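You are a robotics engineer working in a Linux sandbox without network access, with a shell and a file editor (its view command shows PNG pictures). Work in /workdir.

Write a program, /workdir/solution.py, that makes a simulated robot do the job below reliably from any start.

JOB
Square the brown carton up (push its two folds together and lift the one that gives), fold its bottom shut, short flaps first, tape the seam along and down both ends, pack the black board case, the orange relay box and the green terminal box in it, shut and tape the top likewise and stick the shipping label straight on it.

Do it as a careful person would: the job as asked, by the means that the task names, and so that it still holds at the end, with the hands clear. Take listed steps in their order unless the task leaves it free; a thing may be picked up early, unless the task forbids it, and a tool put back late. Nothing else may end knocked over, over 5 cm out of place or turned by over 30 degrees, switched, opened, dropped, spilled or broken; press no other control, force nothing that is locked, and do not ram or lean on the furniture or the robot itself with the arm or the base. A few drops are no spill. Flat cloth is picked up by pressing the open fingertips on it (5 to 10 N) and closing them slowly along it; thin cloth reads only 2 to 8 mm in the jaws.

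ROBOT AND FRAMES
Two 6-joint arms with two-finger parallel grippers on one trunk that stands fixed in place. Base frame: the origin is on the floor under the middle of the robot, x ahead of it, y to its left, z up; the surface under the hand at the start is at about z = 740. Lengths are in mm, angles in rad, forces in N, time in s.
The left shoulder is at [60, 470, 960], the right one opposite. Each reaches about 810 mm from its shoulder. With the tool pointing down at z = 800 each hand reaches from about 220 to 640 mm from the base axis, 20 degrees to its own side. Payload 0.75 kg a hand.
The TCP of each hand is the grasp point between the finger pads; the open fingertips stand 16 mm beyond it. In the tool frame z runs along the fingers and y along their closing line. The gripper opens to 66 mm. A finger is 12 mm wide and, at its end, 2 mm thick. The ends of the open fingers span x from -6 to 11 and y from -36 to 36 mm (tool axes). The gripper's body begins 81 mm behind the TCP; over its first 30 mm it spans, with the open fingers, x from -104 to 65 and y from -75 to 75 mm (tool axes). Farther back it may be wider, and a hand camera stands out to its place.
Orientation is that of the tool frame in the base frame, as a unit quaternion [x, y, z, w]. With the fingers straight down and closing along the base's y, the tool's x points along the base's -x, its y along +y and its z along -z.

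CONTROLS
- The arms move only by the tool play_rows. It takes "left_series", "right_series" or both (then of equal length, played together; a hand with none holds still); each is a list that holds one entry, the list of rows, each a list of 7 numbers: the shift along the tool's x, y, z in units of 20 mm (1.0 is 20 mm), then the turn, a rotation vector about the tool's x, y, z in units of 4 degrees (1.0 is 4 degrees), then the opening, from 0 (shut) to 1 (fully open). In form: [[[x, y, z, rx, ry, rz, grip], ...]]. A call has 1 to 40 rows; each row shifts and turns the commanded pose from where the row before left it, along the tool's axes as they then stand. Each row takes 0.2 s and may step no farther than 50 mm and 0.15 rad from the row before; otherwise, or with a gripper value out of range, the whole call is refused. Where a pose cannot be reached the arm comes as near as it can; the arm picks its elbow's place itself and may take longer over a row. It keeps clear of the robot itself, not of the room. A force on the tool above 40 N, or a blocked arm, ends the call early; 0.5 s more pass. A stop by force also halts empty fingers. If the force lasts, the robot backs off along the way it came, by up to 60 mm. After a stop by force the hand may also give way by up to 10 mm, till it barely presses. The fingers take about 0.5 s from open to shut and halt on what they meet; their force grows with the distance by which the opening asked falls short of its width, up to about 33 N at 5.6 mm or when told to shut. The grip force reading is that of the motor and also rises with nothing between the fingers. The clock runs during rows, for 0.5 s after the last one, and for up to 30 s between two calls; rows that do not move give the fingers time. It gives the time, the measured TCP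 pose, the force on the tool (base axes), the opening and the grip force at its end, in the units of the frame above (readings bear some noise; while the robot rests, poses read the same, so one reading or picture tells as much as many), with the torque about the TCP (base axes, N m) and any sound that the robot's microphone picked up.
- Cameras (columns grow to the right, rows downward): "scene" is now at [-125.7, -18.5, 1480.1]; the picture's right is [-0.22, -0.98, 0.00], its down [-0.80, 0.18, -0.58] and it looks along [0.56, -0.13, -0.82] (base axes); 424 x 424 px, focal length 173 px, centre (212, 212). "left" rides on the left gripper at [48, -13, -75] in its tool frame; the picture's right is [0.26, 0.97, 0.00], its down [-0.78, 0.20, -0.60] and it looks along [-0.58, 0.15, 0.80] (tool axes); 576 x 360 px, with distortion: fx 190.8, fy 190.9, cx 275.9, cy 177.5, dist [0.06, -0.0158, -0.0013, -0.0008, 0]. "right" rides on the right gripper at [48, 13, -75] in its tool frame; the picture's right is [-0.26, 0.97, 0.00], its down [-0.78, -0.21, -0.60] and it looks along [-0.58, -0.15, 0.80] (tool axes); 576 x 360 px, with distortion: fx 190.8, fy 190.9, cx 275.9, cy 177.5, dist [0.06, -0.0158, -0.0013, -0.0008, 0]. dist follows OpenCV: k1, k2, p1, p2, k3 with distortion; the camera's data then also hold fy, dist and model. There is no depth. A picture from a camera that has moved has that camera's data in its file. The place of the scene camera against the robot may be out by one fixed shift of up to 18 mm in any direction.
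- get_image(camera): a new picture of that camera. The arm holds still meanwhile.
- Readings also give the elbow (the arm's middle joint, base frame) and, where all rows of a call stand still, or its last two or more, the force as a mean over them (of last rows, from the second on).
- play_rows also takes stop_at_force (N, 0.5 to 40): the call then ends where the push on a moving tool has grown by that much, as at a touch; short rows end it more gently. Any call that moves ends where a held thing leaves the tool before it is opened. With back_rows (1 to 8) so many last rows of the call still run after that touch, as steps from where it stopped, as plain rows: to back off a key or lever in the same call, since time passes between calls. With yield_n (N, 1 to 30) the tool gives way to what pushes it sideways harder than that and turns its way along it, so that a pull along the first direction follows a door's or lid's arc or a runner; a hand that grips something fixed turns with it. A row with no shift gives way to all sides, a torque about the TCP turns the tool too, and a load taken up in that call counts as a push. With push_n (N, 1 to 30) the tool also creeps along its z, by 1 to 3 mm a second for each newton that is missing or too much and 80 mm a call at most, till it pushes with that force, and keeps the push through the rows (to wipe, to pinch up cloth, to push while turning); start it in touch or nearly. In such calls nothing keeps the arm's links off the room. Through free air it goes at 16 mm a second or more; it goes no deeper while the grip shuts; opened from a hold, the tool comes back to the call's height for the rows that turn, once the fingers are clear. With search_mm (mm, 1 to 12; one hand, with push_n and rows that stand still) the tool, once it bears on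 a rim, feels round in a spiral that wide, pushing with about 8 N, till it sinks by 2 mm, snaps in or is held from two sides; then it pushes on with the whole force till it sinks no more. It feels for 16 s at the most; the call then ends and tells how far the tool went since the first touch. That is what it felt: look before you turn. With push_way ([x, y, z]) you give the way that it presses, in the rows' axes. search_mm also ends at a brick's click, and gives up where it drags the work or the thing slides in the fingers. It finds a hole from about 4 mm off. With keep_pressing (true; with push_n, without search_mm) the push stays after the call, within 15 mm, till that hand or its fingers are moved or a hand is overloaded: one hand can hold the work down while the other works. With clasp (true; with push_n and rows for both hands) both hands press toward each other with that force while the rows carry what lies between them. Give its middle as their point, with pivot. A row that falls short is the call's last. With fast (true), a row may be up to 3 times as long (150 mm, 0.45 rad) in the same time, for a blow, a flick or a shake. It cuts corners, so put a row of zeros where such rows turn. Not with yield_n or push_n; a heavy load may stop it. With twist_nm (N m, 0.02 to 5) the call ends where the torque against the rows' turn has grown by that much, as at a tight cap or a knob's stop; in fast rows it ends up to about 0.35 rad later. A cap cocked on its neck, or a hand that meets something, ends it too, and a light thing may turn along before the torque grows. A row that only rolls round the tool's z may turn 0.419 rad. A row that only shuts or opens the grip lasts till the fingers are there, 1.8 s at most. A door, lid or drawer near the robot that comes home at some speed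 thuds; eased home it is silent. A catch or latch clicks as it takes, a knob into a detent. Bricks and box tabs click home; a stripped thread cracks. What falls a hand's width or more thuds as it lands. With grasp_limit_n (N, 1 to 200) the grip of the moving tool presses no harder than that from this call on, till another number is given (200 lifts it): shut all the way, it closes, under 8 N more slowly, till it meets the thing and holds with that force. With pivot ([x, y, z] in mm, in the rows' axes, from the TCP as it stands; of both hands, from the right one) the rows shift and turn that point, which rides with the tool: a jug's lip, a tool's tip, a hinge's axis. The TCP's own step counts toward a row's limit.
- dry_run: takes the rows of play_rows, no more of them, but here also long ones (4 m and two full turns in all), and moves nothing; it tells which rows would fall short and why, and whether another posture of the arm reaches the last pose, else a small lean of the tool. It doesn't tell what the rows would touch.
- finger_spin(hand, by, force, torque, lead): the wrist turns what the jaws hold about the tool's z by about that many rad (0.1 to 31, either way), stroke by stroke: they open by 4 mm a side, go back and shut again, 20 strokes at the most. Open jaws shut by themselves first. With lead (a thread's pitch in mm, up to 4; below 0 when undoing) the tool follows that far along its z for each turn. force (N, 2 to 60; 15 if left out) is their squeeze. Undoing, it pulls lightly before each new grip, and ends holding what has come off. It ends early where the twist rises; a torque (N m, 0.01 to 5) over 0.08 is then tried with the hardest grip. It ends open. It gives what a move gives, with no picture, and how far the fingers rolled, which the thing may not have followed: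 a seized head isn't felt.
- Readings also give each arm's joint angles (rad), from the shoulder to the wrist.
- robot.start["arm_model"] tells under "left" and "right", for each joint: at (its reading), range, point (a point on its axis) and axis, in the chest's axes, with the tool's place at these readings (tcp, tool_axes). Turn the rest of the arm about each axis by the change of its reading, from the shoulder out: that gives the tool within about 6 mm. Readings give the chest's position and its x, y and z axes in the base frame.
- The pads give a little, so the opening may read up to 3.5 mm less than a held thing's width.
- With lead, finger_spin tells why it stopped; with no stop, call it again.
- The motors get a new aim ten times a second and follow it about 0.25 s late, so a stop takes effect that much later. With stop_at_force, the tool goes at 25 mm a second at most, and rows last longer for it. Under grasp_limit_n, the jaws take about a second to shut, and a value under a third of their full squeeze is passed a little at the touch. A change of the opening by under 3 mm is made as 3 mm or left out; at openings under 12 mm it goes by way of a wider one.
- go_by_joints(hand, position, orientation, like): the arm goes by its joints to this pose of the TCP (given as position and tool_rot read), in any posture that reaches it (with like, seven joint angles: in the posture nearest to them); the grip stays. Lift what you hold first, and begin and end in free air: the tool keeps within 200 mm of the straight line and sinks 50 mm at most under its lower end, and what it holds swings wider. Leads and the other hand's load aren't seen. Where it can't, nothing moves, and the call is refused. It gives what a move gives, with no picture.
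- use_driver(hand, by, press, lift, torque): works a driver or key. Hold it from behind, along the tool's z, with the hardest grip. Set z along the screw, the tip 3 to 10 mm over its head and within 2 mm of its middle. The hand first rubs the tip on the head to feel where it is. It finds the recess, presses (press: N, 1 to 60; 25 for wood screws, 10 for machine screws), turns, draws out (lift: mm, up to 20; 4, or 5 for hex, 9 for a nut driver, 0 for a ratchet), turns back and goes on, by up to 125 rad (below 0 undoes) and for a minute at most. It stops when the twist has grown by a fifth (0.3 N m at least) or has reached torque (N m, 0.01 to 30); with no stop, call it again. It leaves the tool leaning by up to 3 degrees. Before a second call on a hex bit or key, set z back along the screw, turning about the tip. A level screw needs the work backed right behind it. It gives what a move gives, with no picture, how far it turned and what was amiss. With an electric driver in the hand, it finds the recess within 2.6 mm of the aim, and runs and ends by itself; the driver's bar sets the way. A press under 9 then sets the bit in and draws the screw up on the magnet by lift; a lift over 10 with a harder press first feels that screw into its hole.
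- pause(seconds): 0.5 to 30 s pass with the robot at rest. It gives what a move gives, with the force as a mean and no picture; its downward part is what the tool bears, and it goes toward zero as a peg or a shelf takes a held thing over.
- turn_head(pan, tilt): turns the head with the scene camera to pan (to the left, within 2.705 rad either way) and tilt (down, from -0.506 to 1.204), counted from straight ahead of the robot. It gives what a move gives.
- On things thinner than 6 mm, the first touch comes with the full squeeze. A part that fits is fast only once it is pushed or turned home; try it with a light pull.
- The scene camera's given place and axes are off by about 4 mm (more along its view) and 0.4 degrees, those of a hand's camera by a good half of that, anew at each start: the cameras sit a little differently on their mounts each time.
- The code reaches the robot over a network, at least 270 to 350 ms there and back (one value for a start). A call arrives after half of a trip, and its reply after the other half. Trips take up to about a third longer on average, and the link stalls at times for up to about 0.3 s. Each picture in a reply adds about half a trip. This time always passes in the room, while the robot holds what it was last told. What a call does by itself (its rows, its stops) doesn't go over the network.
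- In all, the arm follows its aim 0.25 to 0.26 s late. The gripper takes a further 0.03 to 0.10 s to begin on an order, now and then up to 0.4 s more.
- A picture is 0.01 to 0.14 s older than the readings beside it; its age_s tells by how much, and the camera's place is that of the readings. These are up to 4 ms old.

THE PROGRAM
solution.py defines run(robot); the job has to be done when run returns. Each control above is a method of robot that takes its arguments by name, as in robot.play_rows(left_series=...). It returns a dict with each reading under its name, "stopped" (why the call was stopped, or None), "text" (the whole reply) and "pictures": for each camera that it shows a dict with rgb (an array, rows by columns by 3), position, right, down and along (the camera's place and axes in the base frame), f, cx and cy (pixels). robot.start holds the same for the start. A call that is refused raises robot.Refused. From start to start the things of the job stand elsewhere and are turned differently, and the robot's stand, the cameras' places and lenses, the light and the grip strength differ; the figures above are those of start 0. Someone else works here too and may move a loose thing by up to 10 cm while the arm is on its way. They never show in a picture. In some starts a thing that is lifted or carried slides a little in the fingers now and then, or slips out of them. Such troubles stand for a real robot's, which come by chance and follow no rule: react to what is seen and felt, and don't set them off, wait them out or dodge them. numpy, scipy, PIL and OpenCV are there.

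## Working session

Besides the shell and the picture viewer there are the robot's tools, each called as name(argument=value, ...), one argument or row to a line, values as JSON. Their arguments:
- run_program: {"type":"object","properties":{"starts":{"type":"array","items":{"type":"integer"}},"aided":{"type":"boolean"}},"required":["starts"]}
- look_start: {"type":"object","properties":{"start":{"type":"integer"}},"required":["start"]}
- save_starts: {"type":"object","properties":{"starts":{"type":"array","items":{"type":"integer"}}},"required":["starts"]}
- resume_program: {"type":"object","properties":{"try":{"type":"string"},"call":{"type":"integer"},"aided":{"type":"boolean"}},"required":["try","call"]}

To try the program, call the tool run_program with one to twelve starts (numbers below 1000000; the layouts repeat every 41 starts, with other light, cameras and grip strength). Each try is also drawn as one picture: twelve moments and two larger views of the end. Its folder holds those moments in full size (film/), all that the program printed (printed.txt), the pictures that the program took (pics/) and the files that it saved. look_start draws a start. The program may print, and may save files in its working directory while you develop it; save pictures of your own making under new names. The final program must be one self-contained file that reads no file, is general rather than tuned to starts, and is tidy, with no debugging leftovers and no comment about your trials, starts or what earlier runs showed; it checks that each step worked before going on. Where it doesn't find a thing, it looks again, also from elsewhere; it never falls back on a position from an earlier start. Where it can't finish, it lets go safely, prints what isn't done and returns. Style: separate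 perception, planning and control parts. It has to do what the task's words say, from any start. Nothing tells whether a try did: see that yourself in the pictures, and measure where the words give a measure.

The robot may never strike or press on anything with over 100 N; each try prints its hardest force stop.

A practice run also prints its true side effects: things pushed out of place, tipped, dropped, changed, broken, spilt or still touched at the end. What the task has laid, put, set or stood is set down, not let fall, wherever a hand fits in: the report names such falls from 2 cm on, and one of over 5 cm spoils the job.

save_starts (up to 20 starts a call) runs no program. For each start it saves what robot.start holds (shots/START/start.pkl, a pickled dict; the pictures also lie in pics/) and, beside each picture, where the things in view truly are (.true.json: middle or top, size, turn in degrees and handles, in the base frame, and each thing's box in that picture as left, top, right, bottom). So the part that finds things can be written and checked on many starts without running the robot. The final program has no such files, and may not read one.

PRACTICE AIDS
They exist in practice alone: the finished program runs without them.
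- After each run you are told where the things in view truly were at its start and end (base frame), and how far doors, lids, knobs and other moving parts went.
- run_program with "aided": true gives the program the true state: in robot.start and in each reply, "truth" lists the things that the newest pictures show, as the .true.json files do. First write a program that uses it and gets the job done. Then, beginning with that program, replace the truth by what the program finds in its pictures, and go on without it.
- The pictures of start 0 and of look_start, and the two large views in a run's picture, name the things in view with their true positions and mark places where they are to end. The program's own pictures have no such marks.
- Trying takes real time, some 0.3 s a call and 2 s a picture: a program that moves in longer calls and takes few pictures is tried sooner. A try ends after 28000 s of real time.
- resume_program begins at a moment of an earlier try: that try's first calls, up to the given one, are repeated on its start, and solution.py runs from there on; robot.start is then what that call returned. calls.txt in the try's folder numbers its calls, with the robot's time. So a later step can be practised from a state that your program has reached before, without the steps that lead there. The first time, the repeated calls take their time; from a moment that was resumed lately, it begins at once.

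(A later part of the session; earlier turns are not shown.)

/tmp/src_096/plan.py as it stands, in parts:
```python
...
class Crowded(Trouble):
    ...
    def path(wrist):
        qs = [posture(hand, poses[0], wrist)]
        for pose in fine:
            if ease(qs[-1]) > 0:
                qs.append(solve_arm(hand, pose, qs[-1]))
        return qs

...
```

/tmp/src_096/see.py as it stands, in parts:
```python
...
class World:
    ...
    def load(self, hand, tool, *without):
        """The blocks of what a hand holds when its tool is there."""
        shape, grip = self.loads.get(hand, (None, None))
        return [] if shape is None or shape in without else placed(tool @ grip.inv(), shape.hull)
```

run_program(
  starts=[495,505,507,511,512,513,517,518,520,523,528,530],
)

```text
start 495: the program ran to its end; ended at 2064 s after 858 calls; force stops 0; side effects: none; picture: runs/096_start495/film.png
truly, at the start (base frame, mm): brown carton middle [343.0, -222.0, 742.0], turned -80.0 degrees; black board case middle [340.0, 75.0, 753.0], turned -82.0 degrees; brown carton inside top [301.0, -229.0, 818.0], turned -80.0 degrees; orange relay box middle [442.0, 131.0, 757.0], turned -170.0 degrees; green terminal box middle [300.0, -47.0, 755.0], turned 121.0 degrees; shipping label middle [463.0, -10.0, 815.0], turned -75.0 degrees; label feeder middle [488.0, -3.0, 777.0], turned -75.0 degrees; brown carton back top flap middle [455.0, -354.0, 751.0], turned to 0.0 degrees (shut 90.0, open 0.0); brown carton back wall middle [370.0, -369.0, 751.0], turned to 178.0 degrees (shut 90.0, open 0.0); brown carton left top flap middle [418.0, -172.0, 748.0], turned to 0.0 degrees (shut 90.0, open 0.0); brown carton left wall middle [337.0, -187.0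, 748.0], turned to 2.0 degrees (shut 90.0, open 0.0); brown carton back bottom flap middle [285.0, -385.0, 751.0], turned to 0.0 degrees (shut 90.0, open 0.0); brown carton left bottom flap middle [255.0, -202.0, 748.0], turned to 0.0 degrees (shut 90.0, open 0.0); carton leaflet middle [683.0, -328.0, 873.0], turned -87.0 degrees; brown carton front top flap middle [428.0, -206.0, 742.0], turned to 0.0 degrees (shut 90.0, open 0.0); brown carton front bottom flap middle [258.0, -237.0, 742.0], turned to 0.0 degrees (shut 90.0, open 0.0)
truly, at the end (base frame, mm): brown carton middle [409.0, -141.0, 790.0], turned -61.0 degrees; shipping label middle [371.0, -160.0, 840.0], turned -151.0 degrees
truly, parts that move: brown carton back top flap turns from 90 (shut) to 0 (open) degrees: 0 at the start, -65.8 to 90.3 on the way, 89.8 at the end; brown carton back wall turns from 90 (shut) to 0 (open) degrees: 178 at the start, 45 to 178 on the way, 90.2 at the end; brown carton left top flap turns from 90 (shut) to 0 (open) degrees: 0 at the start, 0 to 102.9 on the way, 90 at the end; brown carton left wall turns from 90 (shut) to 0 (open) degrees: 2 at the start, 2 to 135.1 on the way, 89.8 at the end; brown carton back bottom flap turns from 90 (shut) to 0 (open) degrees: 0 at the start, -1.9 to 90.3 on the way, 90 at the end; brown carton left bottom flap turns from 90 (shut) to 0 (open) degrees: 0 at the start, -0.4 to 101.4 on the way, 89.7 at the end; brown carton front top flap turns from 90 (shut) to 0 (open) degrees: 0 at the start, -6.9 to 90.3 on the way, 90.3 at the end; brown carton front bottom flap turns from 90 (shut) to 0 (open) degrees: 0 at the start, -0.4 to 90.3 on the way, 90 at the end
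Trouble: the right arm cannot reach all the way
The carton is packed, taped and labelled.

start 505: the program ran to its end; ended at 1881 s after 799 calls; force stops 0; side effects: none; picture: runs/096_start505/film.png
truly, at the start (base frame, mm): brown carton middle [455.0, -192.0, 742.0], turned -88.0 degrees; black board case middle [354.0, 124.0, 753.0], turned 17.0 degrees; brown carton inside top [413.0, -193.0, 818.0], turned -88.0 degrees; orange relay box middle [362.0, -22.0, 757.0], turned -5.0 degrees; green terminal box middle [499.0, -11.0, 755.0], turned -92.0 degrees; shipping label middle [609.0, 25.0, 815.0], turned -79.0 degrees; brown carton back bottom flap middle [373.0, -344.0, 751.0], turned to 0.0 degrees (shut 90.0, open 0.0); brown carton front bottom flap middle [369.0, -194.0, 742.0], turned to 0.0 degrees (shut 90.0, open 0.0); brown carton back wall middle [460.0, -341.0, 751.0], turned to 178.0 degrees (shut 90.0, open 0.0); brown carton left bottom flap middle [372.0, -159.0, 748.0], turned to 0.0 degrees (shut 90.0, open 0.0); brown carton left wall middle [454.0, -156.0, 748.0], turned to 2.0 degrees (shut 90.0, open 0.0); brown carton back top flap middle [546.0, -339.0, 751.0], turned to 0.0 degrees (shut 90.0, open 0.0); brown carton front top flap middle [541.0, -189.0, 742.0], turned to 0.0 degrees (shut 90.0, open 0.0); brown carton left top flap middle [536.0, -154.0, 748.0], turned to 0.0 degrees (shut 90.0, open 0.0); label feeder middle [634.0, 30.0, 777.0], turned -79.0 degrees
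truly, at the end (base frame, mm): brown carton middle [464.0, -141.0, 790.0], turned -59.0 degrees; shipping label middle [425.0, -169.0, 840.0], turned -150.0 degrees
truly, parts that move: brown carton back bottom flap turns from 90 (shut) to 0 (open) degrees: 0 at the start, -2.6 to 90.3 on the way, 90 at the end; brown carton front bottom flap turns from 90 (shut) to 0 (open) degrees: 0 at the start, -1.1 to 90.3 on the way, 90 at the end; brown carton back wall turns from 90 (shut) to 0 (open) degrees: 178 at the start, 45 to 178 on the way, 90.3 at the end; brown carton left bottom flap turns from 90 (shut) to 0 (open) degrees: 0 at the start, 0 to 95.7 on the way, 89.7 at the end; brown carton left wall turns from 90 (shut) to 0 (open) degrees: 2 at the start, 2 to 135.1 on the way, 89.7 at the end; brown carton back top flap turns from 90 (shut) to 0 (open) degrees: 0 at the start, -70.9 to 90.3 on the way, 89.7 at the end; brown carton front top flap turns from 90 (shut) to 0 (open) degrees: 0 at the start, -7.5 to 90.3 on the way, 90.3 at the end; brown carton left top flap turns from 90 (shut) to 0 (open) degrees: 0 at the start, 0 to 99.4 on the way, 90 at the end
Trouble: a move ended early: stopped in row 6 (right hand): the held thing left the tool; the commanded pose is now the measured one
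The carton is packed, taped and labelled.

start 507: the program ran to its end; ended at 2116 s after 901 calls; force stops 0; side effects: none; picture: runs/096_start507/film.png
truly, at the start (base frame, mm): brown carton middle [430.0, -183.0, 742.0], turned -73.0 degrees; black board case middle [333.0, 225.0, 753.0], turned -151.0 degrees; brown carton inside top [390.0, -195.0, 818.0], turned -73.0 degrees; orange relay box middle [302.0, 67.0, 757.0], turned 87.0 degrees; green terminal box middle [392.0, 106.0, 755.0], turned -35.0 degrees; shipping label middle [517.0, 113.0, 815.0], turned -59.0 degrees; label feeder middle [540.0, 126.0, 777.0], turned -59.0 degrees; brown carton left bottom flap middle [341.0, -173.0, 748.0], turned to 0.0 degrees (shut 90.0, open 0.0); brown carton front bottom flap middle [348.0, -208.0, 742.0], turned to 0.0 degrees (shut 90.0, open 0.0); brown carton left wall middle [420.0, -149.0, 748.0], turned to 2.0 degrees (shut 90.0, open 0.0); brown carton left top flap middle [499.0, -125.0, 748.0], turned to 0.0 degrees (shut 90.0, open 0.0); brown carton back bottom flap middle [392.0, -351.0, 751.0], turned to 0.0 degrees (shut 90.0, open 0.0); brown carton front top flap middle [513.0, -157.0, 742.0], turned to 0.0 degrees (shut 90.0, open 0.0); brown carton back wall middle [475.0, -326.0, 751.0], turned to 178.0 degrees (shut 90.0, open 0.0); brown carton back top flap middle [557.0, -300.0, 751.0], turned to 0.0 degrees (shut 90.0, open 0.0)
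truly, at the end (base frame, mm): brown carton middle [460.0, -122.0, 790.0], turned -56.0 degrees; shipping label middle [423.0, -152.0, 840.0], turned -145.0 degrees
truly, parts that move: brown carton left bottom flap turns from 90 (shut) to 0 (open) degrees: 0 at the start, 0 to 100.1 on the way, 89.7 at the end; brown carton front bottom flap turns from 90 (shut) to 0 (open) degrees: 0 at the start, -1.5 to 90.3 on the way, 90 at the end; brown carton left wall turns from 90 (shut) to 0 (open) degrees: 2 at the start, 2 to 135 on the way, 90.1 at the end; brown carton left top flap turns from 90 (shut) to 0 (open) degrees: 0 at the start, 0 to 101.7 on the way, 90 at the end; brown carton back bottom flap turns from 90 (shut) to 0 (open) degrees: 0 at the start, -2.7 to 90.4 on the way, 90 at the end; brown carton front top flap turns from 90 (shut) to 0 (open) degrees: 0 at the start, -6.4 to 90.3 on the way, 90.3 at the end; brown carton back wall turns from 90 (shut) to 0 (open) degrees: 178 at the start, 45 to 178 on the way, 89.9 at the end; brown carton back top flap turns from 90 (shut) to 0 (open) degrees: 0 at the start, -68.3 to 90.3 on the way, 89.9 at the end
Trouble: a move ended early: stopped in row 6 (left hand): the held thing left the tool; the commanded pose is now the measured one
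Trouble: the right fingers read 28 mm instead of 22 mm
The carton is packed, taped and labelled.

start 511: the program ran to its end; ended at 2146 s after 899 calls; force stops 0; side effects: none; picture: runs/096_start511/film.png
truly, at the start (base frame, mm): brown carton middle [514.0, -201.0, 742.0], turned -94.0 degrees; black board case middle [364.0, 158.0, 753.0], turned -99.0 degrees; brown carton inside top [472.0, -198.0, 818.0], turned -94.0 degrees; orange relay box middle [331.0, -16.0, 757.0], turned -43.0 degrees; green terminal box middle [493.0, -19.0, 755.0], turned 78.0 degrees; shipping label middle [533.0, 107.0, 815.0], turned -62.0 degrees; brown carton back bottom flap middle [418.0, -345.0, 751.0], turned to 0.0 degrees (shut 90.0, open 0.0); brown carton front bottom flap middle [427.0, -195.0, 742.0], turned to 0.0 degrees (shut 90.0, open 0.0); brown carton left bottom flap middle [434.0, -161.0, 748.0], turned to 0.0 degrees (shut 90.0, open 0.0); brown carton back wall middle [504.0, -351.0, 751.0], turned to 178.0 degrees (shut 90.0, open 0.0); brown carton left wall middle [516.0, -166.0, 748.0], turned to 2.0 degrees (shut 90.0, open 0.0); brown carton back top flap middle [590.0, -356.0, 751.0], turned to 0.0 degrees (shut 90.0, open 0.0); label feeder middle [556.0, 120.0, 777.0], turned -62.0 degrees; brown carton front top flap middle [600.0, -207.0, 742.0], turned to 0.0 degrees (shut 90.0, open 0.0); brown carton left top flap middle [598.0, -171.0, 748.0], turned to 0.0 degrees (shut 90.0, open 0.0); carton leaflet middle [760.0, -196.0, 873.0], turned -93.0 degrees
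truly, at the end (base frame, mm): brown carton middle [448.0, -136.0, 790.0], turned -64.0 degrees; shipping label middle [407.0, -164.0, 840.0], turned -153.0 degrees
truly, parts that move: brown carton back bottom flap turns from 90 (shut) to 0 (open) degrees: 0 at the start, -2.6 to 90.3 on the way, 90 at the end; brown carton front bottom flap turns from 90 (shut) to 0 (open) degrees: 0 at the start, -0.8 to 90.3 on the way, 90 at the end; brown carton left bottom flap turns from 90 (shut) to 0 (open) degrees: 0 at the start, 0 to 97 on the way, 89.7 at the end; brown carton back wall turns from 90 (shut) to 0 (open) degrees: 178 at the start, 45 to 178 on the way, 90.4 at the end; brown carton left wall turns from 90 (shut) to 0 (open) degrees: 2 at the start, 2 to 135 on the way, 89.6 at the end; brown carton back top flap turns from 90 (shut) to 0 (open) degrees: 0 at the start, -67 to 90.3 on the way, 89.7 at the end; brown carton front top flap turns from 90 (shut) to 0 (open) degrees: 0 at the start, -7.3 to 90.3 on the way, 90.3 at the end; brown carton left top flap turns from 90 (shut) to 0 (open) degrees: 0 at the start, 0 to 90 on the way, 90 at the end
The carton is packed, taped and labelled.

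start 512: the program ran to its end; ended at 1916 s after 835 calls; force stops 0; side effects: none; picture: runs/096_start512/film.png
truly, at the start (base frame, mm): black board case middle [425.0, 204.0, 753.0], turned -90.0 degrees; brown carton inside top [413.0, -192.0, 818.0], turned 23.0 degrees; orange relay box middle [309.0, 61.0, 757.0], turned -161.0 degrees; green terminal box middle [422.0, 57.0, 755.0], turned 154.0 degrees; shipping label middle [522.0, 130.0, 815.0], turned -83.0 degrees; brown carton left bottom flap middle [397.0, -243.0, 748.0], turned to 0.0 degrees (shut 90.0, open 0.0); brown carton front bottom flap middle [431.0, -233.0, 742.0], turned to 0.0 degrees (shut 90.0, open 0.0); brown carton left wall middle [364.0, -167.0, 748.0], turned to 2.0 degrees (shut 90.0, open 0.0); brown carton left top flap middle [332.0, -92.0, 748.0], turned to 0.0 degrees (shut 90.0, open 0.0); brown carton front top flap middle [362.0, -74.0, 742.0], turned to 0.0 degrees (shut 90.0, open 0.0); brown carton back bottom flap middle [568.0, -173.0, 751.0], turned to 0.0 degrees (shut 90.0, open 0.0); label feeder middle [548.0, 133.0, 777.0], turned -83.0 degrees; brown carton back wall middle [534.0, -94.0, 751.0], turned to 178.0 degrees (shut 90.0, open 0.0); brown carton back top flap middle [500.0, -15.0, 751.0], turned to 0.0 degrees (shut 90.0, open 0.0); blue tape gun middle [459.0, -520.0, 769.0], turned 7.0 degrees; carton leaflet middle [813.0, -168.0, 873.0], turned -88.0 degrees
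truly, at the end (base frame, mm): brown carton middle [462.0, -139.0, 790.0], turned -63.0 degrees; shipping label middle [418.0, -157.0, 840.0], turned -154.0 degrees
truly, parts that move: brown carton left bottom flap turns from 90 (shut) to 0 (open) degrees: 0 at the start, 0 to 100.3 on the way, 89.7 at the end; brown carton front bottom flap turns from 90 (shut) to 0 (open) degrees: 0 at the start, -0.7 to 90.3 on the way, 90 at the end; brown carton left wall turns from 90 (shut) to 0 (open) degrees: 2 at the start, 2 to 135.1 on the way, 89.4 at the end; brown carton left top flap turns from 90 (shut) to 0 (open) degrees: 0 at the start, 0 to 90 on the way, 90 at the end; brown carton front top flap turns from 90 (shut) to 0 (open) degrees: 0 at the start, -6.4 to 90.3 on the way, 90.3 at the end; brown carton back bottom flap turns from 90 (shut) to 0 (open) degrees: 0 at the start, -1.7 to 90.3 on the way, 90 at the end; brown carton back wall turns from 90 (shut) to 0 (open) degrees: 178 at the start, 45 to 178 on the way, 90.6 at the end; brown carton back top flap turns from 90 (shut) to 0 (open) degrees: 0 at the start, -67.3 to 90.3 on the way, 89.7 at the end
The carton is packed, taped and labelled.

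start 513: the program ran to its end; ended at 909 s after 320 calls; force stops 0; side effects: none; picture: runs/096_start513/film.png
truly, at the start (base frame, mm): brown carton middle [405.0, -104.0, 742.0], turned -79.0 degrees; black board case middle [330.0, 250.0, 753.0], turned 90.0 degrees; brown carton inside top [363.0, -112.0, 818.0], turned -79.0 degrees; orange relay box middle [438.0, 96.0, 757.0], turned -47.0 degrees; green terminal box middle [304.0, 118.0, 755.0], turned 139.0 degrees; shipping label middle [566.0, 227.0, 815.0], turned -73.0 degrees; brown carton left bottom flap middle [317.0, -85.0, 748.0], turned to 0.0 degrees (shut 90.0, open 0.0); brown carton front bottom flap middle [320.0, -120.0, 742.0], turned to 0.0 degrees (shut 90.0, open 0.0); brown carton left wall middle [398.0, -69.0, 748.0], turned to 2.0 degrees (shut 90.0, open 0.0); brown carton left top flap middle [479.0, -54.0, 748.0], turned to 0.0 degrees (shut 90.0, open 0.0); label feeder middle [591.0, 235.0, 777.0], turned -73.0 degrees; brown carton back bottom flap middle [349.0, -267.0, 751.0], turned to 0.0 degrees (shut 90.0, open 0.0); brown carton back wall middle [433.0, -251.0, 751.0], turned to 178.0 degrees (shut 90.0, open 0.0); brown carton front top flap middle [489.0, -87.0, 742.0], turned to 0.0 degrees (shut 90.0, open 0.0); brown carton back top flap middle [518.0, -235.0, 751.0], turned to 0.0 degrees (shut 90.0, open 0.0)
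truly, at the end (base frame, mm): brown carton middle [312.0, 262.0, 768.0], turned -82.0 degrees; orange relay box middle [438.0, 96.0, 757.0], turned -47.0 degrees; shipping label middle [566.0, 227.0, 815.0], turned -73.0 degrees; brown carton back wall middle [313.0, 250.0, 921.0], turned to 94.5 degrees (shut 90.0, open 0.0); brown carton back top flap middle [399.0, 262.0, 920.0], turned to 0.9 degrees (shut 90.0, open 0.0); brown carton back bottom flap middle [228.0, 238.0, 922.0], turned to -1.2 degrees (shut 90.0, open 0.0); brown carton left wall middle [297.0, 367.0, 845.0], turned to 85.5 degrees (shut 90.0, open 0.0); brown carton left top flap middle [379.0, 371.0, 844.0], turned to 10.2 degrees (shut 90.0, open 0.0)
truly, parts that move: brown carton left bottom flap turns from 90 (shut) to 0 (open) degrees: 0 at the start, -0.3 to 99.7 on the way, 51.1 at the end; brown carton front bottom flap turns from 90 (shut) to 0 (open) degrees: 0 at the start, -3.7 to 0.1 on the way, -1.6 at the end; brown carton left wall turns from 90 (shut) to 0 (open) degrees: 2 at the start, 2 to 135 on the way, 85.5 at the end; brown carton left top flap turns from 90 (shut) to 0 (open) degrees: 0 at the start, 0 to 25.7 on the way, 10.2 at the end; brown carton back bottom flap turns from 90 (shut) to 0 (open) degrees: 0 at the start, -3.1 to 0.7 on the way, -1.2 at the end; brown carton back wall turns from 90 (shut) to 0 (open) degrees: 178 at the start, 45 to 178 on the way, 94.5 at the end; brown carton front top flap turns from 90 (shut) to 0 (open) degrees: 0 at the start, -1.4 to 0.5 on the way, -1.2 at the end; brown carton back top flap turns from 90 (shut) to 0 (open) degrees: 0 at the start, 0 to 0.9 on the way, 0.9 at the end
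Trouble: a move ended early: stopped in row 5 (right hand): the held thing left the tool; the commanded pose is now the measured one
Trouble: the carton is not to be seen
Trouble: the carton is not to be seen
Trouble: the carton is not to be seen
Trouble: the carton is not to be seen
Trouble: the carton is not to be seen
Not done: fold its bottom shut; tape its bottom; turn it over; open it wide; pack the black board case; pack the orange relay box; pack the green terminal box; fold its top shut; tape its top; put the tape gun back; stick the label on; clear the hands

start 517: the program ran to its end; ended at 1890 s after 775 calls; force stops 0; side effects: none; picture: runs/096_start517/film.png
truly, at the start (base frame, mm): brown carton middle [459.0, -297.0, 742.0], turned -67.0 degrees; black board case middle [490.0, 24.0, 753.0], turned 70.0 degrees; brown carton inside top [420.0, -314.0, 818.0], turned -67.0 degrees; orange relay box middle [333.0, 54.0, 757.0], turned 15.0 degrees; green terminal box middle [463.0, -97.0, 755.0], turned -17.0 degrees; shipping label middle [602.0, -21.0, 815.0], turned -73.0 degrees; brown carton back bottom flap middle [438.0, -469.0, 751.0], turned to 0.0 degrees (shut 90.0, open 0.0); brown carton front bottom flap middle [379.0, -331.0, 742.0], turned to 0.0 degrees (shut 90.0, open 0.0); brown carton back wall middle [517.0, -435.0, 751.0], turned to 178.0 degrees (shut 90.0, open 0.0); brown carton left bottom flap middle [369.0, -297.0, 748.0], turned to 0.0 degrees (shut 90.0, open 0.0); brown carton left wall middle [445.0, -265.0, 748.0], turned to 2.0 degrees (shut 90.0, open 0.0); brown carton back top flap middle [597.0, -402.0, 751.0], turned to 0.0 degrees (shut 90.0, open 0.0); brown carton front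 top flap middle [538.0, -264.0, 742.0], turned to 0.0 degrees (shut 90.0, open 0.0); brown carton left top flap middle [521.0, -233.0, 748.0], turned to 0.0 degrees (shut 90.0, open 0.0); blue tape gun middle [478.0, -637.0, 769.0], turned -10.0 degrees; carton leaflet middle [781.0, -438.0, 873.0], turned -82.0 degrees
truly, at the end (base frame, mm): brown carton middle [529.0, 381.0, 50.0], turned -88.0 degrees; black board case middle [437.0, 412.0, 20.0], turned 1.0 degrees; brown carton inside top [453.0, 379.0, 8.0], turned -88.0 degrees; green terminal box middle [417.0, 353.0, 21.0], turned 174.0 degrees; shipping label middle [602.0, -21.0, 815.0], turned -73.0 degrees
truly, parts that move: brown carton back bottom flap turns from 90 (shut) to 0 (open) degrees: 0 at the start, -1.6 to 90.3 on the way, 89.8 at the end; brown carton front bottom flap turns from 90 (shut) to 0 (open) degrees: 0 at the start, -1.3 to 90.3 on the way, 89.8 at the end; brown carton back wall turns from 90 (shut) to 0 (open) degrees: 178 at the start, 45 to 178 on the way, 89.8 at the end; brown carton left bottom flap turns from 90 (shut) to 0 (open) degrees: 0 at the start, 0 to 100.9 on the way, 89.7 at the end; brown carton left wall turns from 90 (shut) to 0 (open) degrees: 2 at the start, 2 to 135 on the way, 90.2 at the end; brown carton back top flap turns from 90 (shut) to 0 (open) degrees: 0 at the start, -69.7 to 90.1 on the way, 40.1 at the end; brown carton front top flap turns from 90 (shut) to 0 (open) degrees: 0 at the start, -18 to 31.6 on the way, -15.8 at the end; brown carton left top flap turns from 90 (shut) to 0 (open) degrees: 0 at the start, 0 to 100.2 on the way, 86.2 at the end
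Trouble: the carton is not to be seen
Trouble: the carton is not to be seen
Trouble: the carton is not to be seen
Trouble: the carton is not to be seen
Trouble: the carton is not to be seen
Trouble: the carton is not to be seen
Not done: fold its top shut; tape its top; put the tape gun back; stick the label on; clear the hands

start 518: the program ran to its end; ended at 251 s after 103 calls; force stops 0; side effects: none; picture: runs/096_start518/film.png
truly, at the start (base frame, mm): brown carton middle [423.0, -123.0, 742.0], turned -99.0 degrees; black board case middle [348.0, 216.0, 753.0], turned -8.0 degrees; brown carton inside top [381.0, -117.0, 818.0], turned -99.0 degrees; orange relay box middle [337.0, 68.0, 757.0], turned -66.0 degrees; green terminal box middle [440.0, 73.0, 755.0], turned 142.0 degrees; shipping label middle [535.0, 110.0, 815.0], turned -90.0 degrees; brown carton back bottom flap middle [314.0, -258.0, 751.0], turned to 0.0 degrees (shut 90.0, open 0.0); brown carton front bottom flap middle [337.0, -110.0, 742.0], turned to 0.0 degrees (shut 90.0, open 0.0); brown carton left bottom flap middle [347.0, -75.0, 748.0], turned to 0.0 degrees (shut 90.0, open 0.0); brown carton back wall middle [399.0, -271.0, 751.0], turned to 178.0 degrees (shut 90.0, open 0.0); brown carton left wall middle [428.0, -88.0, 748.0], turned to 2.0 degrees (shut 90.0, open 0.0); label feeder middle [561.0, 110.0, 777.0], turned -90.0 degrees; brown carton back top flap middle [484.0, -285.0, 751.0], turned to 0.0 degrees (shut 90.0, open 0.0); brown carton front top flap middle [508.0, -137.0, 742.0], turned to 0.0 degrees (shut 90.0, open 0.0); brown carton left top flap middle [510.0, -102.0, 748.0], turned to 0.0 degrees (shut 90.0,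 open 0.0)
truly, at the end (base frame, mm): black board case middle [348.0, 216.0, 753.0], turned -8.0 degrees; brown carton inside top [349.0, -150.0, 819.0], turned -69.0 degrees; orange relay box middle [337.0, 68.0, 757.0], turned -66.0 degrees; green terminal box middle [440.0, 73.0, 755.0], turned 142.0 degrees; shipping label middle [535.0, 110.0, 815.0], turned -90.0 degrees
truly, parts that move: brown carton back bottom flap turns from 90 (shut) to 0 (open) degrees: 0 at the start, 0 to 0 on the way, 0 at the end; brown carton front bottom flap turns from 90 (shut) to 0 (open) degrees: 0 at the start, -0.1 to 0 on the way, -0.1 at the end; brown carton left bottom flap turns from 90 (shut) to 0 (open) degrees: 0 at the start, 0 to 0.4 on the way, 0.4 at the end; brown carton back wall turns from 90 (shut) to 0 (open) degrees: 178 at the start, 178 to 178 on the way, 178 at the end; brown carton left wall turns from 90 (shut) to 0 (open) degrees: 2 at the start, 2 to 2 on the way, 2 at the end; brown carton back top flap turns from 90 (shut) to 0 (open) degrees: 0 at the start, 0 to 0 on the way, 0 at the end; brown carton front top flap turns from 90 (shut) to 0 (open) degrees: 0 at the start, 0 to 0 on the way, 0 at the end; brown carton left top flap turns from 90 (shut) to 0 (open) degrees: 0 at the start, 0 to 0 on the way, 0 at the end
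Trouble: no hand can drag the flat carton
Trouble: no hand can drag the flat carton
Trouble: no hand can drag the flat carton
Trouble: no hand can drag the flat carton
Trouble: no hand can drag the flat carton
Trouble: no hand can drag the flat carton
Not done: square the carton up; stand it bottom up; fold its bottom shut; tape its bottom; turn it over; open it wide; pack the black board case; pack the orange relay box; pack the green terminal box; fold its top shut; tape its top; put the tape gun back; stick the label on; clear the hands

start 520: the program ran to its end; ended at 1169 s after 434 calls; force stops 0; side effects: none; picture: runs/096_start520/film.png
truly, at the start (base frame, mm): brown carton middle [370.0, -58.0, 742.0], turned -68.0 degrees; black board case middle [514.0, 247.0, 753.0], turned -111.0 degrees; brown carton inside top [331.0, -74.0, 818.0], turned -68.0 degrees; orange relay box middle [325.0, 130.0, 757.0], turned -82.0 degrees; green terminal box middle [409.0, 156.0, 755.0], turned -76.0 degrees; shipping label middle [562.0, 81.0, 815.0], turned -97.0 degrees; brown carton left wall middle [357.0, -25.0, 748.0], turned to 2.0 degrees (shut 90.0, open 0.0); brown carton left bottom flap middle [280.0, -56.0, 748.0], turned to 0.0 degrees (shut 90.0, open 0.0); brown carton front bottom flap middle [290.0, -90.0, 742.0], turned to 0.0 degrees (shut 90.0, open 0.0); brown carton left top flap middle [434.0, 5.0, 748.0], turned to 0.0 degrees (shut 90.0, open 0.0); brown carton front top flap middle [450.0, -26.0, 742.0], turned to 0.0 degrees (shut 90.0, open 0.0); brown carton back wall middle [425.0, -197.0, 751.0], turned to 178.0 degrees (shut 90.0, open 0.0); brown carton back bottom flap middle [345.0, -229.0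, 751.0], turned to 0.0 degrees (shut 90.0, open 0.0); brown carton back top flap middle [505.0, -165.0, 751.0], turned to 0.0 degrees (shut 90.0, open 0.0); label feeder middle [588.0, 78.0, 777.0], turned -97.0 degrees
truly, at the end (base frame, mm): brown carton middle [303.0, -190.0, 864.0], turned -64.0 degrees; black board case middle [514.0, 247.0, 753.0], turned -111.0 degrees; brown carton inside top [372.0, -156.0, 906.0], turned -64.0 degrees; orange relay box middle [297.0, 149.0, 757.0], turned -151.0 degrees; green terminal box middle [409.0, 156.0, 755.0], turned -76.0 degrees; shipping label middle [562.0, 81.0, 815.0], turned -97.0 degrees
truly, parts that move: brown carton left wall turns from 90 (shut) to 0 (open) degrees: 2 at the start, 2 to 135.1 on the way, 87.7 at the end; brown carton left bottom flap turns from 90 (shut) to 0 (open) degrees: 0 at the start, 0 to 99.7 on the way, 90 at the end; brown carton front bottom flap turns from 90 (shut) to 0 (open) degrees: 0 at the start, -0.7 to 90.3 on the way, 90.3 at the end; brown carton left top flap turns from 90 (shut) to 0 (open) degrees: 0 at the start, 0 to 0 on the way, 0 at the end; brown carton front top flap turns from 90 (shut) to 0 (open) degrees: 0 at the start, -3.7 to 2.6 on the way, 0.1 at the end; brown carton back wall turns from 90 (shut) to 0 (open) degrees: 178 at the start, 45 to 178 on the way, 92.3 at the end; brown carton back bottom flap turns from 90 (shut) to 0 (open) degrees: 0 at the start, -3.1 to 90.3 on the way, 90.3 at the end; brown carton back top flap turns from 90 (shut) to 0 (open) degrees: 0 at the start, -0.5 to 2.1 on the way, 0.4 at the end
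Trouble: a move ended early: stopped in row 26 (right hand): the held thing left the tool; the commanded pose is now the measured one
Trouble: the right arm cannot reach all the way
Trouble: the right arm cannot reach all the way
Trouble: the right arm cannot reach all the way
Trouble: the right arm cannot reach all the way
Trouble: the right arm cannot reach all the way
Trouble: the right arm cannot reach all the way
Trouble: the right arm cannot reach all the way
Trouble: the right arm cannot reach all the way
Trouble: the right arm cannot reach all the way
Trouble: the right arm cannot reach all the way
Trouble: the right arm cannot reach all the way
Trouble: the right arm cannot reach all the way
Trouble: the right arm cannot reach all the way
Trouble: the right arm cannot reach all the way
Trouble: the right arm cannot reach all the way
Trouble: the right arm cannot reach all the way
Trouble: the right arm cannot reach all the way
Trouble: the right arm cannot reach all the way
Trouble: the right arm cannot reach all the way
Trouble: the right arm cannot reach all the way
Not done: tape its bottom; turn it over; open it wide; pack the black board case; pack the orange relay box; pack the green terminal box; fold its top shut; tape its top; put the tape gun back; stick the label on; clear the hands

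start 523: the program ran to its end; ended at 1709 s after 739 calls; force stops 0; side effects: none; picture: runs/096_start523/film.png
truly, at the start (base frame, mm): brown carton middle [417.0, -162.0, 742.0], turned -104.0 degrees; black board case middle [440.0, 148.0, 753.0], turned -93.0 degrees; brown carton inside top [376.0, -152.0, 818.0], turned -104.0 degrees; orange relay box middle [288.0, 68.0, 757.0], turned 84.0 degrees; green terminal box middle [432.0, 30.0, 755.0], turned 177.0 degrees; shipping label middle [556.0, 116.0, 815.0], turned -129.0 degrees; brown carton back bottom flap middle [297.0, -286.0, 751.0], turned to 0.0 degrees (shut 90.0, open 0.0); brown carton front bottom flap middle [333.0, -141.0, 742.0], turned to 0.0 degrees (shut 90.0, open 0.0); brown carton back wall middle [380.0, -307.0, 751.0], turned to 178.0 degrees (shut 90.0, open 0.0); brown carton left bottom flap middle [346.0, -108.0, 748.0], turned to 0.0 degrees (shut 90.0, open 0.0); brown carton left wall middle [426.0, -128.0, 748.0], turned to 2.0 degrees (shut 90.0, open 0.0); brown carton back top flap middle [464.0, -328.0, 751.0], turned to 0.0 degrees (shut 90.0, open 0.0); brown carton front top flap middle [501.0, -183.0, 742.0], turned to 0.0 degrees (shut 90.0, open 0.0); brown carton left top flap middle [506.0, -148.0, 748.0], turned to 0.0 degrees (shut 90.0, open 0.0); label feeder middle [577.0, 100.0, 777.0], turned -129.0 degrees; carton leaflet middle [695.0, -220.0, 873.0], turned -87.0 degrees
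truly, at the end (base frame, mm): shipping label middle [401.0, -165.0, 840.0], turned -156.0 degrees
truly, parts that move: brown carton back bottom flap turns from 90 (shut) to 0 (open) degrees: 0 at the start, -2.4 to 90.3 on the way, 90 at the end; brown carton front bottom flap turns from 90 (shut) to 0 (open) degrees: 0 at the start, -1 to 90.4 on the way, 90 at the end; brown carton back wall turns from 90 (shut) to 0 (open) degrees: 178 at the start, 45 to 178 on the way, 90.7 at the end; brown carton left bottom flap turns from 90 (shut) to 0 (open) degrees: 0 at the start, 0 to 96.4 on the way, 89.7 at the end; brown carton left wall turns from 90 (shut) to 0 (open) degrees: 2 at the start, 2 to 135.1 on the way, 89.3 at the end; brown carton back top flap turns from 90 (shut) to 0 (open) degrees: 0 at the start, -69.7 to 90.3 on the way, 89.9 at the end; brown carton front top flap turns from 90 (shut) to 0 (open) degrees: 0 at the start, -7.9 to 90.3 on the way, 90.3 at the end; brown carton left top flap turns from 90 (shut) to 0 (open) degrees: 0 at the start, 0 to 91.2 on the way, 90 at the end
The carton is packed, taped and labelled.

start 528: the program ran to its end; ended at 2026 s after 851 calls; force stops 0; side effects: none; picture: runs/096_start528/film.png
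truly, at the start (base frame, mm): brown carton middle [475.0, -185.0, 742.0], turned -90.0 degrees; black board case middle [405.0, 178.0, 753.0], turned -167.0 degrees; brown carton inside top [433.0, -185.0, 818.0], turned -90.0 degrees; orange relay box middle [328.0, -24.0, 757.0], turned 179.0 degrees; green terminal box middle [450.0, 63.0, 755.0], turned -177.0 degrees; shipping label middle [585.0, 60.0, 815.0], turned -90.0 degrees; brown carton back bottom flap middle [389.0, -335.0, 751.0], turned to 0.0 degrees (shut 90.0, open 0.0); brown carton back wall middle [475.0, -335.0, 751.0], turned to 178.0 degrees (shut 90.0, open 0.0); brown carton front bottom flap middle [389.0, -185.0, 742.0], turned to 0.0 degrees (shut 90.0, open 0.0); brown carton left bottom flap middle [393.0, -150.0, 748.0], turned to 0.0 degrees (shut 90.0, open 0.0); brown carton left wall middle [475.0, -150.0, 748.0], turned to 2.0 degrees (shut 90.0, open 0.0); brown carton back top flap middle [561.0, -335.0, 751.0], turned to 0.0 degrees (shut 90.0, open 0.0); brown carton front top flap middle [561.0, -185.0, 742.0], turned to 0.0 degrees (shut 90.0, open 0.0); brown carton left top flap middle [557.0, -150.0, 748.0], turned to 0.0 degrees (shut 90.0, open 0.0); label feeder middle [611.0, 60.0, 777.0], turned -90.0 degrees; blue tape gun middle [499.0, -583.0, 769.0], turned 5.0 degrees
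truly, at the end (base frame, mm): brown carton middle [449.0, -137.0, 790.0], turned -61.0 degrees; shipping label middle [409.0, -158.0, 840.0], turned -151.0 degrees
truly, parts that move: brown carton back bottom flap turns from 90 (shut) to 0 (open) degrees: 0 at the start, -2.4 to 90.3 on the way, 90 at the end; brown carton back wall turns from 90 (shut) to 0 (open) degrees: 178 at the start, 45 to 178 on the way, 90.4 at the end; brown carton front bottom flap turns from 90 (shut) to 0 (open) degrees: 0 at the start, -0.8 to 90.3 on the way, 90 at the end; brown carton left bottom flap turns from 90 (shut) to 0 (open) degrees: 0 at the start, 0 to 99.5 on the way, 89.7 at the end; brown carton left wall turns from 90 (shut) to 0 (open) degrees: 2 at the start, 2 to 135 on the way, 89.6 at the end; brown carton back top flap turns from 90 (shut) to 0 (open) degrees: 0 at the start, -68.1 to 90.3 on the way, 89.7 at the end; brown carton front top flap turns from 90 (shut) to 0 (open) degrees: 0 at the start, -7.1 to 90.3 on the way, 90.3 at the end; brown carton left top flap turns from 90 (shut) to 0 (open) degrees: 0 at the start, 0 to 91.3 on the way, 90 at the end
Trouble: a move ended early: it was out of reach
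The carton is packed, taped and labelled.

start 530: the program ran to its end; ended at 1869 s after 788 calls; force stops 0; side effects: none; picture: runs/096_start530/film.png
truly, at the start (base frame, mm): black board case middle [442.0, 113.0, 753.0], turned 59.0 degrees; brown carton inside top [497.0, -194.0, 818.0], turned -116.0 degrees; orange relay box middle [341.0, -101.0, 757.0], turned 104.0 degrees; green terminal box middle [653.0, 182.0, 755.0], turned 92.0 degrees; shipping label middle [613.0, 31.0, 815.0], turned -72.0 degrees; brown carton front bottom flap middle [458.0, -175.0, 742.0], turned to 0.0 degrees (shut 90.0, open 0.0); brown carton left bottom flap middle [476.0, -145.0, 748.0], turned to 0.0 degrees (shut 90.0, open 0.0); brown carton back bottom flap middle [392.0, -310.0, 751.0], turned to 0.0 degrees (shut 90.0, open 0.0); brown carton left wall middle [551.0, -181.0, 748.0], turned to 2.0 degrees (shut 90.0, open 0.0); brown carton back wall middle [470.0, -347.0, 751.0], turned to 178.0 degrees (shut 90.0, open 0.0); brown carton left top flap middle [625.0, -216.0, 748.0], turned to 0.0 degrees (shut 90.0, open 0.0); brown carton front top flap middle [613.0, -250.0, 742.0], turned to 0.0 degrees (shut 90.0, open 0.0); brown carton back top flap middle [548.0, -385.0, 751.0], turned to 0.0 degrees (shut 90.0, open 0.0); label feeder middle [638.0, 39.0, 777.0], turned -72.0 degrees
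truly, at the end (base frame, mm): brown carton middle [458.0, -148.0, 790.0], turned -54.0 degrees; shipping label middle [421.0, -174.0, 840.0], turned -144.0 degrees
truly, parts that move: brown carton front bottom flap turns from 90 (shut) to 0 (open) degrees: 0 at the start, -0.6 to 90.3 on the way, 90 at the end; brown carton left bottom flap turns from 90 (shut) to 0 (open) degrees: 0 at the start, 0 to 100.1 on the way, 89.7 at the end; brown carton back bottom flap turns from 90 (shut) to 0 (open) degrees: 0 at the start, -2.1 to 90.3 on the way, 90 at the end; brown carton left wall turns from 90 (shut) to 0 (open) degrees: 2 at the start, 2 to 135.1 on the way, 89.7 at the end; brown carton back wall turns from 90 (shut) to 0 (open) degrees: 178 at the start, 45 to 178 on the way, 90.3 at the end; brown carton left top flap turns from 90 (shut) to 0 (open) degrees: 0 at the start, 0 to 90 on the way, 89.9 at the end; brown carton front top flap turns from 90 (shut) to 0 (open) degrees: 0 at the start, -6.7 to 90.3 on the way, 90.2 at the end; brown carton back top flap turns from 90 (shut) to 0 (open) degrees: 0 at the start, -67 to 90.3 on the way, 89.7 at the end
The carton is packed, taped and labelled.
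```

```bash
cd /workdir && cat > v/seq.py <<'EOF'
import sys,glob,os,json,cv2,numpy as np
run=sys.argv[1]; d='runs/%s/pics/'%run
if len(sys.argv)==2:
    fs=sorted(glob.glob(d+'*.png'),key=lambda f:int(os.path.basename(f).split('_')[0]))
    print(run,' '.join(os.path.basename(f).split('_')[0]+os.path.basename(f).split('_')[1][0] for f in fs[28:])); sys.exit()
ims=[]
for n in sys.argv[2:]:
    f=glob.glob(d+'%03d_*.png'%int(n))[0]; a=cv2.imread(f)
    if 'scene' in f:
        c=json.load(open(f[:-4]+'.json')); v=np.array((390,-90,850))-c['position']; z=v@c['along']; u=c['cx']+c['f']*(v@c['right'])/z; w=c['cy']+c['f']*(v@c['down'])/z
        a=cv2.getRectSubPix(a,(240,160),(u,w))
    a=cv2.resize(a,(480,320),interpolation=cv2.INTER_CUBIC); cv2.putText(a,n,(3,18),0,.6,(0,255,255),2); ims.append(a)
while len(ims)%4: ims.append(0*ims[0])
cv2.imwrite('v/%s.png'%run[-3:],np.vstack([np.hstack(ims[i:i+4]) for i in range(0,len(ims),4)]))
EOF
for s in 513 517 518 520; do python3 v/seq.py 096_start$s; done
```

```text
096_start513 064s 065s 066s 067s 071r 083s 084s 085s 086s 092s 099s 100s 101s 102s 107l 127s 128s 137s 161s 162s 166s 176s 177s 178s 194s 204s 205s 209l 213l 216l 222r 226r 229r 236s 237s 241l 244l 248l 254r 258r 261r 268s 269s 273l 276l 280l 285r 290r 293r 299s 300s 304l 307l 310l 316r 320r 323r 330s 331s 335l 338l 341l 347r 351r 354r
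096_start517 067s 068s 069s 070s 076r 087s 088s 089s 095r 120s 121s 124r 146s 149s 155s 156s 157s 160l 180s 181s 182s 188s 213s 214s 218s 226s 227s 228s 245s 254s 264s 265s 278s 279s 280s 281s 288r 297s 299r 300s 301l 302s 308s 310s 312s 315r 316s 317l 318s 328r 329s 330l 331s 335s 337s 339s 341s 343s 345s 353s 355s 357s 359s 362r 363s 364l 365s 380s 381s 384l 389r 392s 393s 394s 395s 396s 397s 403s 424s 425s 426s 427s 433s 440s 442s 453s 455s 458s 459s 463r 481s 484r 493s 503r 505s 506s 512l 529s 534r 544s 554r 556s 557s 560r 579s 583r 595s 605r 607s 608s 612s 618s 620s 637s 647s 657s 658s 660s 664l 667l 670l 676s 677s 681l 684l 687l 691r 694r 697r 704s 705s 709l 712l 715l 719r 722r 725r 732s 733s 737l 740l 743l 747r 750r 753r 759s 760s 764l 767l 770l 774r 777r 780r 786s 787s 791l 794l 797l 801r 804r 807r
096_start518 066s 067s 068s 069s 070s 071s 081s 089s 095s 096s 101s 102s 107s 108s 113s 114s 119s 120s
096_start520 068s 069s 070s 071s 072s 073s 080s 088s 089s 090s 093r 104s 105s 106s 107s 112s 118s 119s 120s 121s 122s 128l 144s 153s 175s 176s 179s 187s 188s 189s 206s 216s 228s 229s 241s 242s 243s 244s 249r 257s 259r 260s 261l 262s 266s 268s 270s 273r 274s 275l 276s 286r 287s 288l 289s 295s 297s 299s 301s 303s 305s 314s 316s 318s 320s 323r 324s 325l 326s 345s 349s 353s 354s 355s 358s 359s 362s 363s 370s 374s 378s 379s 380s 383s 384s 387s 388s 395s 400s 404s 405s 406s 409s 410s 413s 414s 421s 425s 429s 430s 431s 434s 435s 438s 439s 446s 449s 453s 454s 455s 458s 459s 462s 463s
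```

```bash
cd /workdir && grep -n "def choose_drag" -B 14 -A 42 src/layout.py | cut -c1-175; sed -n 1,30p src/moves.py | cut -c1-175
```

```text
198-                    if distances(cloud, self.fixed).min() > 8 + spare:
199-                        yield plan, ends, 150 * (distances(cloud, boxes).min() < 12) + 600 * max(0, 0.15 - room, 1 - path[0][2])
200-
201-        def merit(group):
202-            ends, cost = np.array([ends for _, ends, _ in group]), sum(cost for *_, cost in group)
203-            apart = (ends[0] - ends[-1])[:, 1].min()
204-            return apart - np.linalg.norm(ends[:, 0].mean(0) - flat.pose.p) - cost if apart > 110 or not turned else -np.inf
205-
206-        before, meanwhile = (distances(shifting_sweep(flat, flat.place, c.place), self.fixed).min() for c in (flat, end))
207-        if meanwhile > min(before - 2, spare) and (turned or flat.pose.gap(end.pose)[0] > 8):
208-            options = [list(holds(hand)) for hand in HANDS]
209-            group, _ = choose(itertools.product(*options) if turned else zip(sum(options, [])), merit, np.inf)
210-            return group and together([plan for plan, *_ in group])
211-
212:    def choose_drag(self, flat):
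213-        """The next stroke that brings the flat carton nearer to its place, as a plan; and the carton after it."""
214-        home, turn = Carton(self.flat).pose.p, np.clip(wrap(self.flat[2] - flat.place[2]), -45, 45)
215-        shared = home + (-100 - self.flat[1]) * Y          # both hands reach it there
216-
217-        def moved(middle, degrees=0):
218-            shift = LEVEL * (middle - flat.pose.p)
219-            return flat.but(place=place_of(resting(*flat.place).turned(rot(Z, degrees), flat.pose.p).shifted(shift)))
220-
221-        def turns(middle):
222-            return (moved(goal, share * turn) for share in (1, 0.5) for goal in (home, shared, (home + middle) / 2, middle))
223-
224-        ends = [moved(home), moved((home + flat.pose.p) / 2)]
225-        if not self.suits(ends[0]):
226-            stops = [moved(middle) for middle in around(shared, (-60, 20, 5), (-180, 0, 7), (0, 0, 1))]
227-            ends = itertools.chain(turns(flat.pose.p), (stop for spare in (7, 0) for stop in stops if self.stroke(flat, stop)
228-                                                        and any(self.stroke(stop, end, spare) for end in turns(stop.pose.p))))
229-        for end in itertools.chain(ends, [moved(flat.pose.p + (home - flat.pose.p) * X)]):
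230-            if plan := self.stroke(flat, end):
231-                return plan, end
232-        raise Trouble("no hand can drag the flat carton")
233-
234-    def choose_gun_rest(self, gun, cloud):
235-        """A place for the gun, out of a cloud of points, from which it can be worked: where it lies, if that will do."""
236-        carton, others = Carton(self.work, BOTTOM_UP, 90, SHUT_FLAPS), self.beside(GUN)
237-
238-        def merit(pose):
239-            hull = placed(pose, GUN.hull)
240-            room = min(distances(cloud, hull).min() + (3 if pose is gun else -3), self.world.map.free(points_on(hull)).min() + 15)
241-            if room < 0 or pose is gun:
242-                return min(room, 200 * choose_gun_roll(pose, carton)[1])
243-            way = np.vstack([step @ points_on(GUN.hull) for step in between(gun, pose, 30, 10)])
244-            return min(room, 200 * choose_gun_roll(pose, carton)[1], distances(way, others).min() + 15)
245-
246-        places = around(GUN_SPOT, (-40, 60, 6), (-60, 80, 8), (-10, 10, 3))
247-        return choose([gun] + [resting(*place) for place in places], merit, 15)[0]
248-
249-    def choose_place(self, carton, merits):
250-        """A place for the shut carton that has these merits, and to which it can be carried: where it is, if that will do."""
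251-        def merit(place):
252-            goal, moved = carton.but(place=place), place is not carton.place
253-            yield from (term + 5 * (not moved) for term in merits(goal))
254-            if moved:
# ---------------------------------------------------------------- planning: the moves of each step
# A plan is a list of stages, each the arguments of one Rig.move. A first stage is reached through free air.
NO_PUSH = np.zeros(3)
LEVEL = vec(1, 1, 0)
GUN_WEIGHT = 5.5 * Z
SPLAYED = -33                                  # the angle at which the front flap stays once it has been bent out
BESIDE_GUN, BESIDE_LABEL = ((-62, 56), -40, 60, 26), ((-94, 42), 0, 45, 19)     # how the left hand steadies the carton
SLOTS = dict(zip(BOXES, ((-66, -22), (66, 22), (0, 0))))     # where along the carton a box goes, and the hand's lean there


def leaning(toward, degrees):
    """The tool's z when the hand leans that far from upright, toward a side."""
    return -np.cos(np.radians(degrees)) * Z - np.sin(np.radians(degrees)) * toward


def slanting(*leans):
    """The tool's z when the hand leans toward several sides at once, each a side and degrees."""
    return unit(-Z - sum(np.tan(np.radians(degrees)) * toward for toward, degrees in leans))


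def fingertips(point, R, pressing=NO_PUSH):
    """The tool pose with the axes R whose fingertips, pressing that way, touch the point."""
    return Pose(point - R @ (vec(2, 0, 16) + vec(6, 2, 0) * np.tanh(4 * pressing @ R)), R)


def against(waypoints, down, share=1.0):
    """The pushes with which the other hand keeps the carton in place against those of the waypoints."""
    return [-share * LEVEL * push - down * Z for _, push in waypoints]
```

```bash
cd /workdir && python3 v/seq.py 096_start513 176 178 194 204 205 209 213 236; python3 v/seq.py 096_start517 612 618 620 637 647 657 658 660; python3 v/seq.py 096_start520 320 324 326 345 349 353 355 363 370 374 380 463; python3 v/seq.py 096_start518 66 71 81 89; python3 -c "
import cv2,numpy as np
cv2.imwrite('v/a.png',np.vstack([cv2.imread('v/513.png'),cv2.imread('v/517.png')])); cv2.imwrite('v/b.png',np.vstack([cv2.imread('v/520.png'),cv2.imread('v/518.png')]))"
```

```text
(no output)
```

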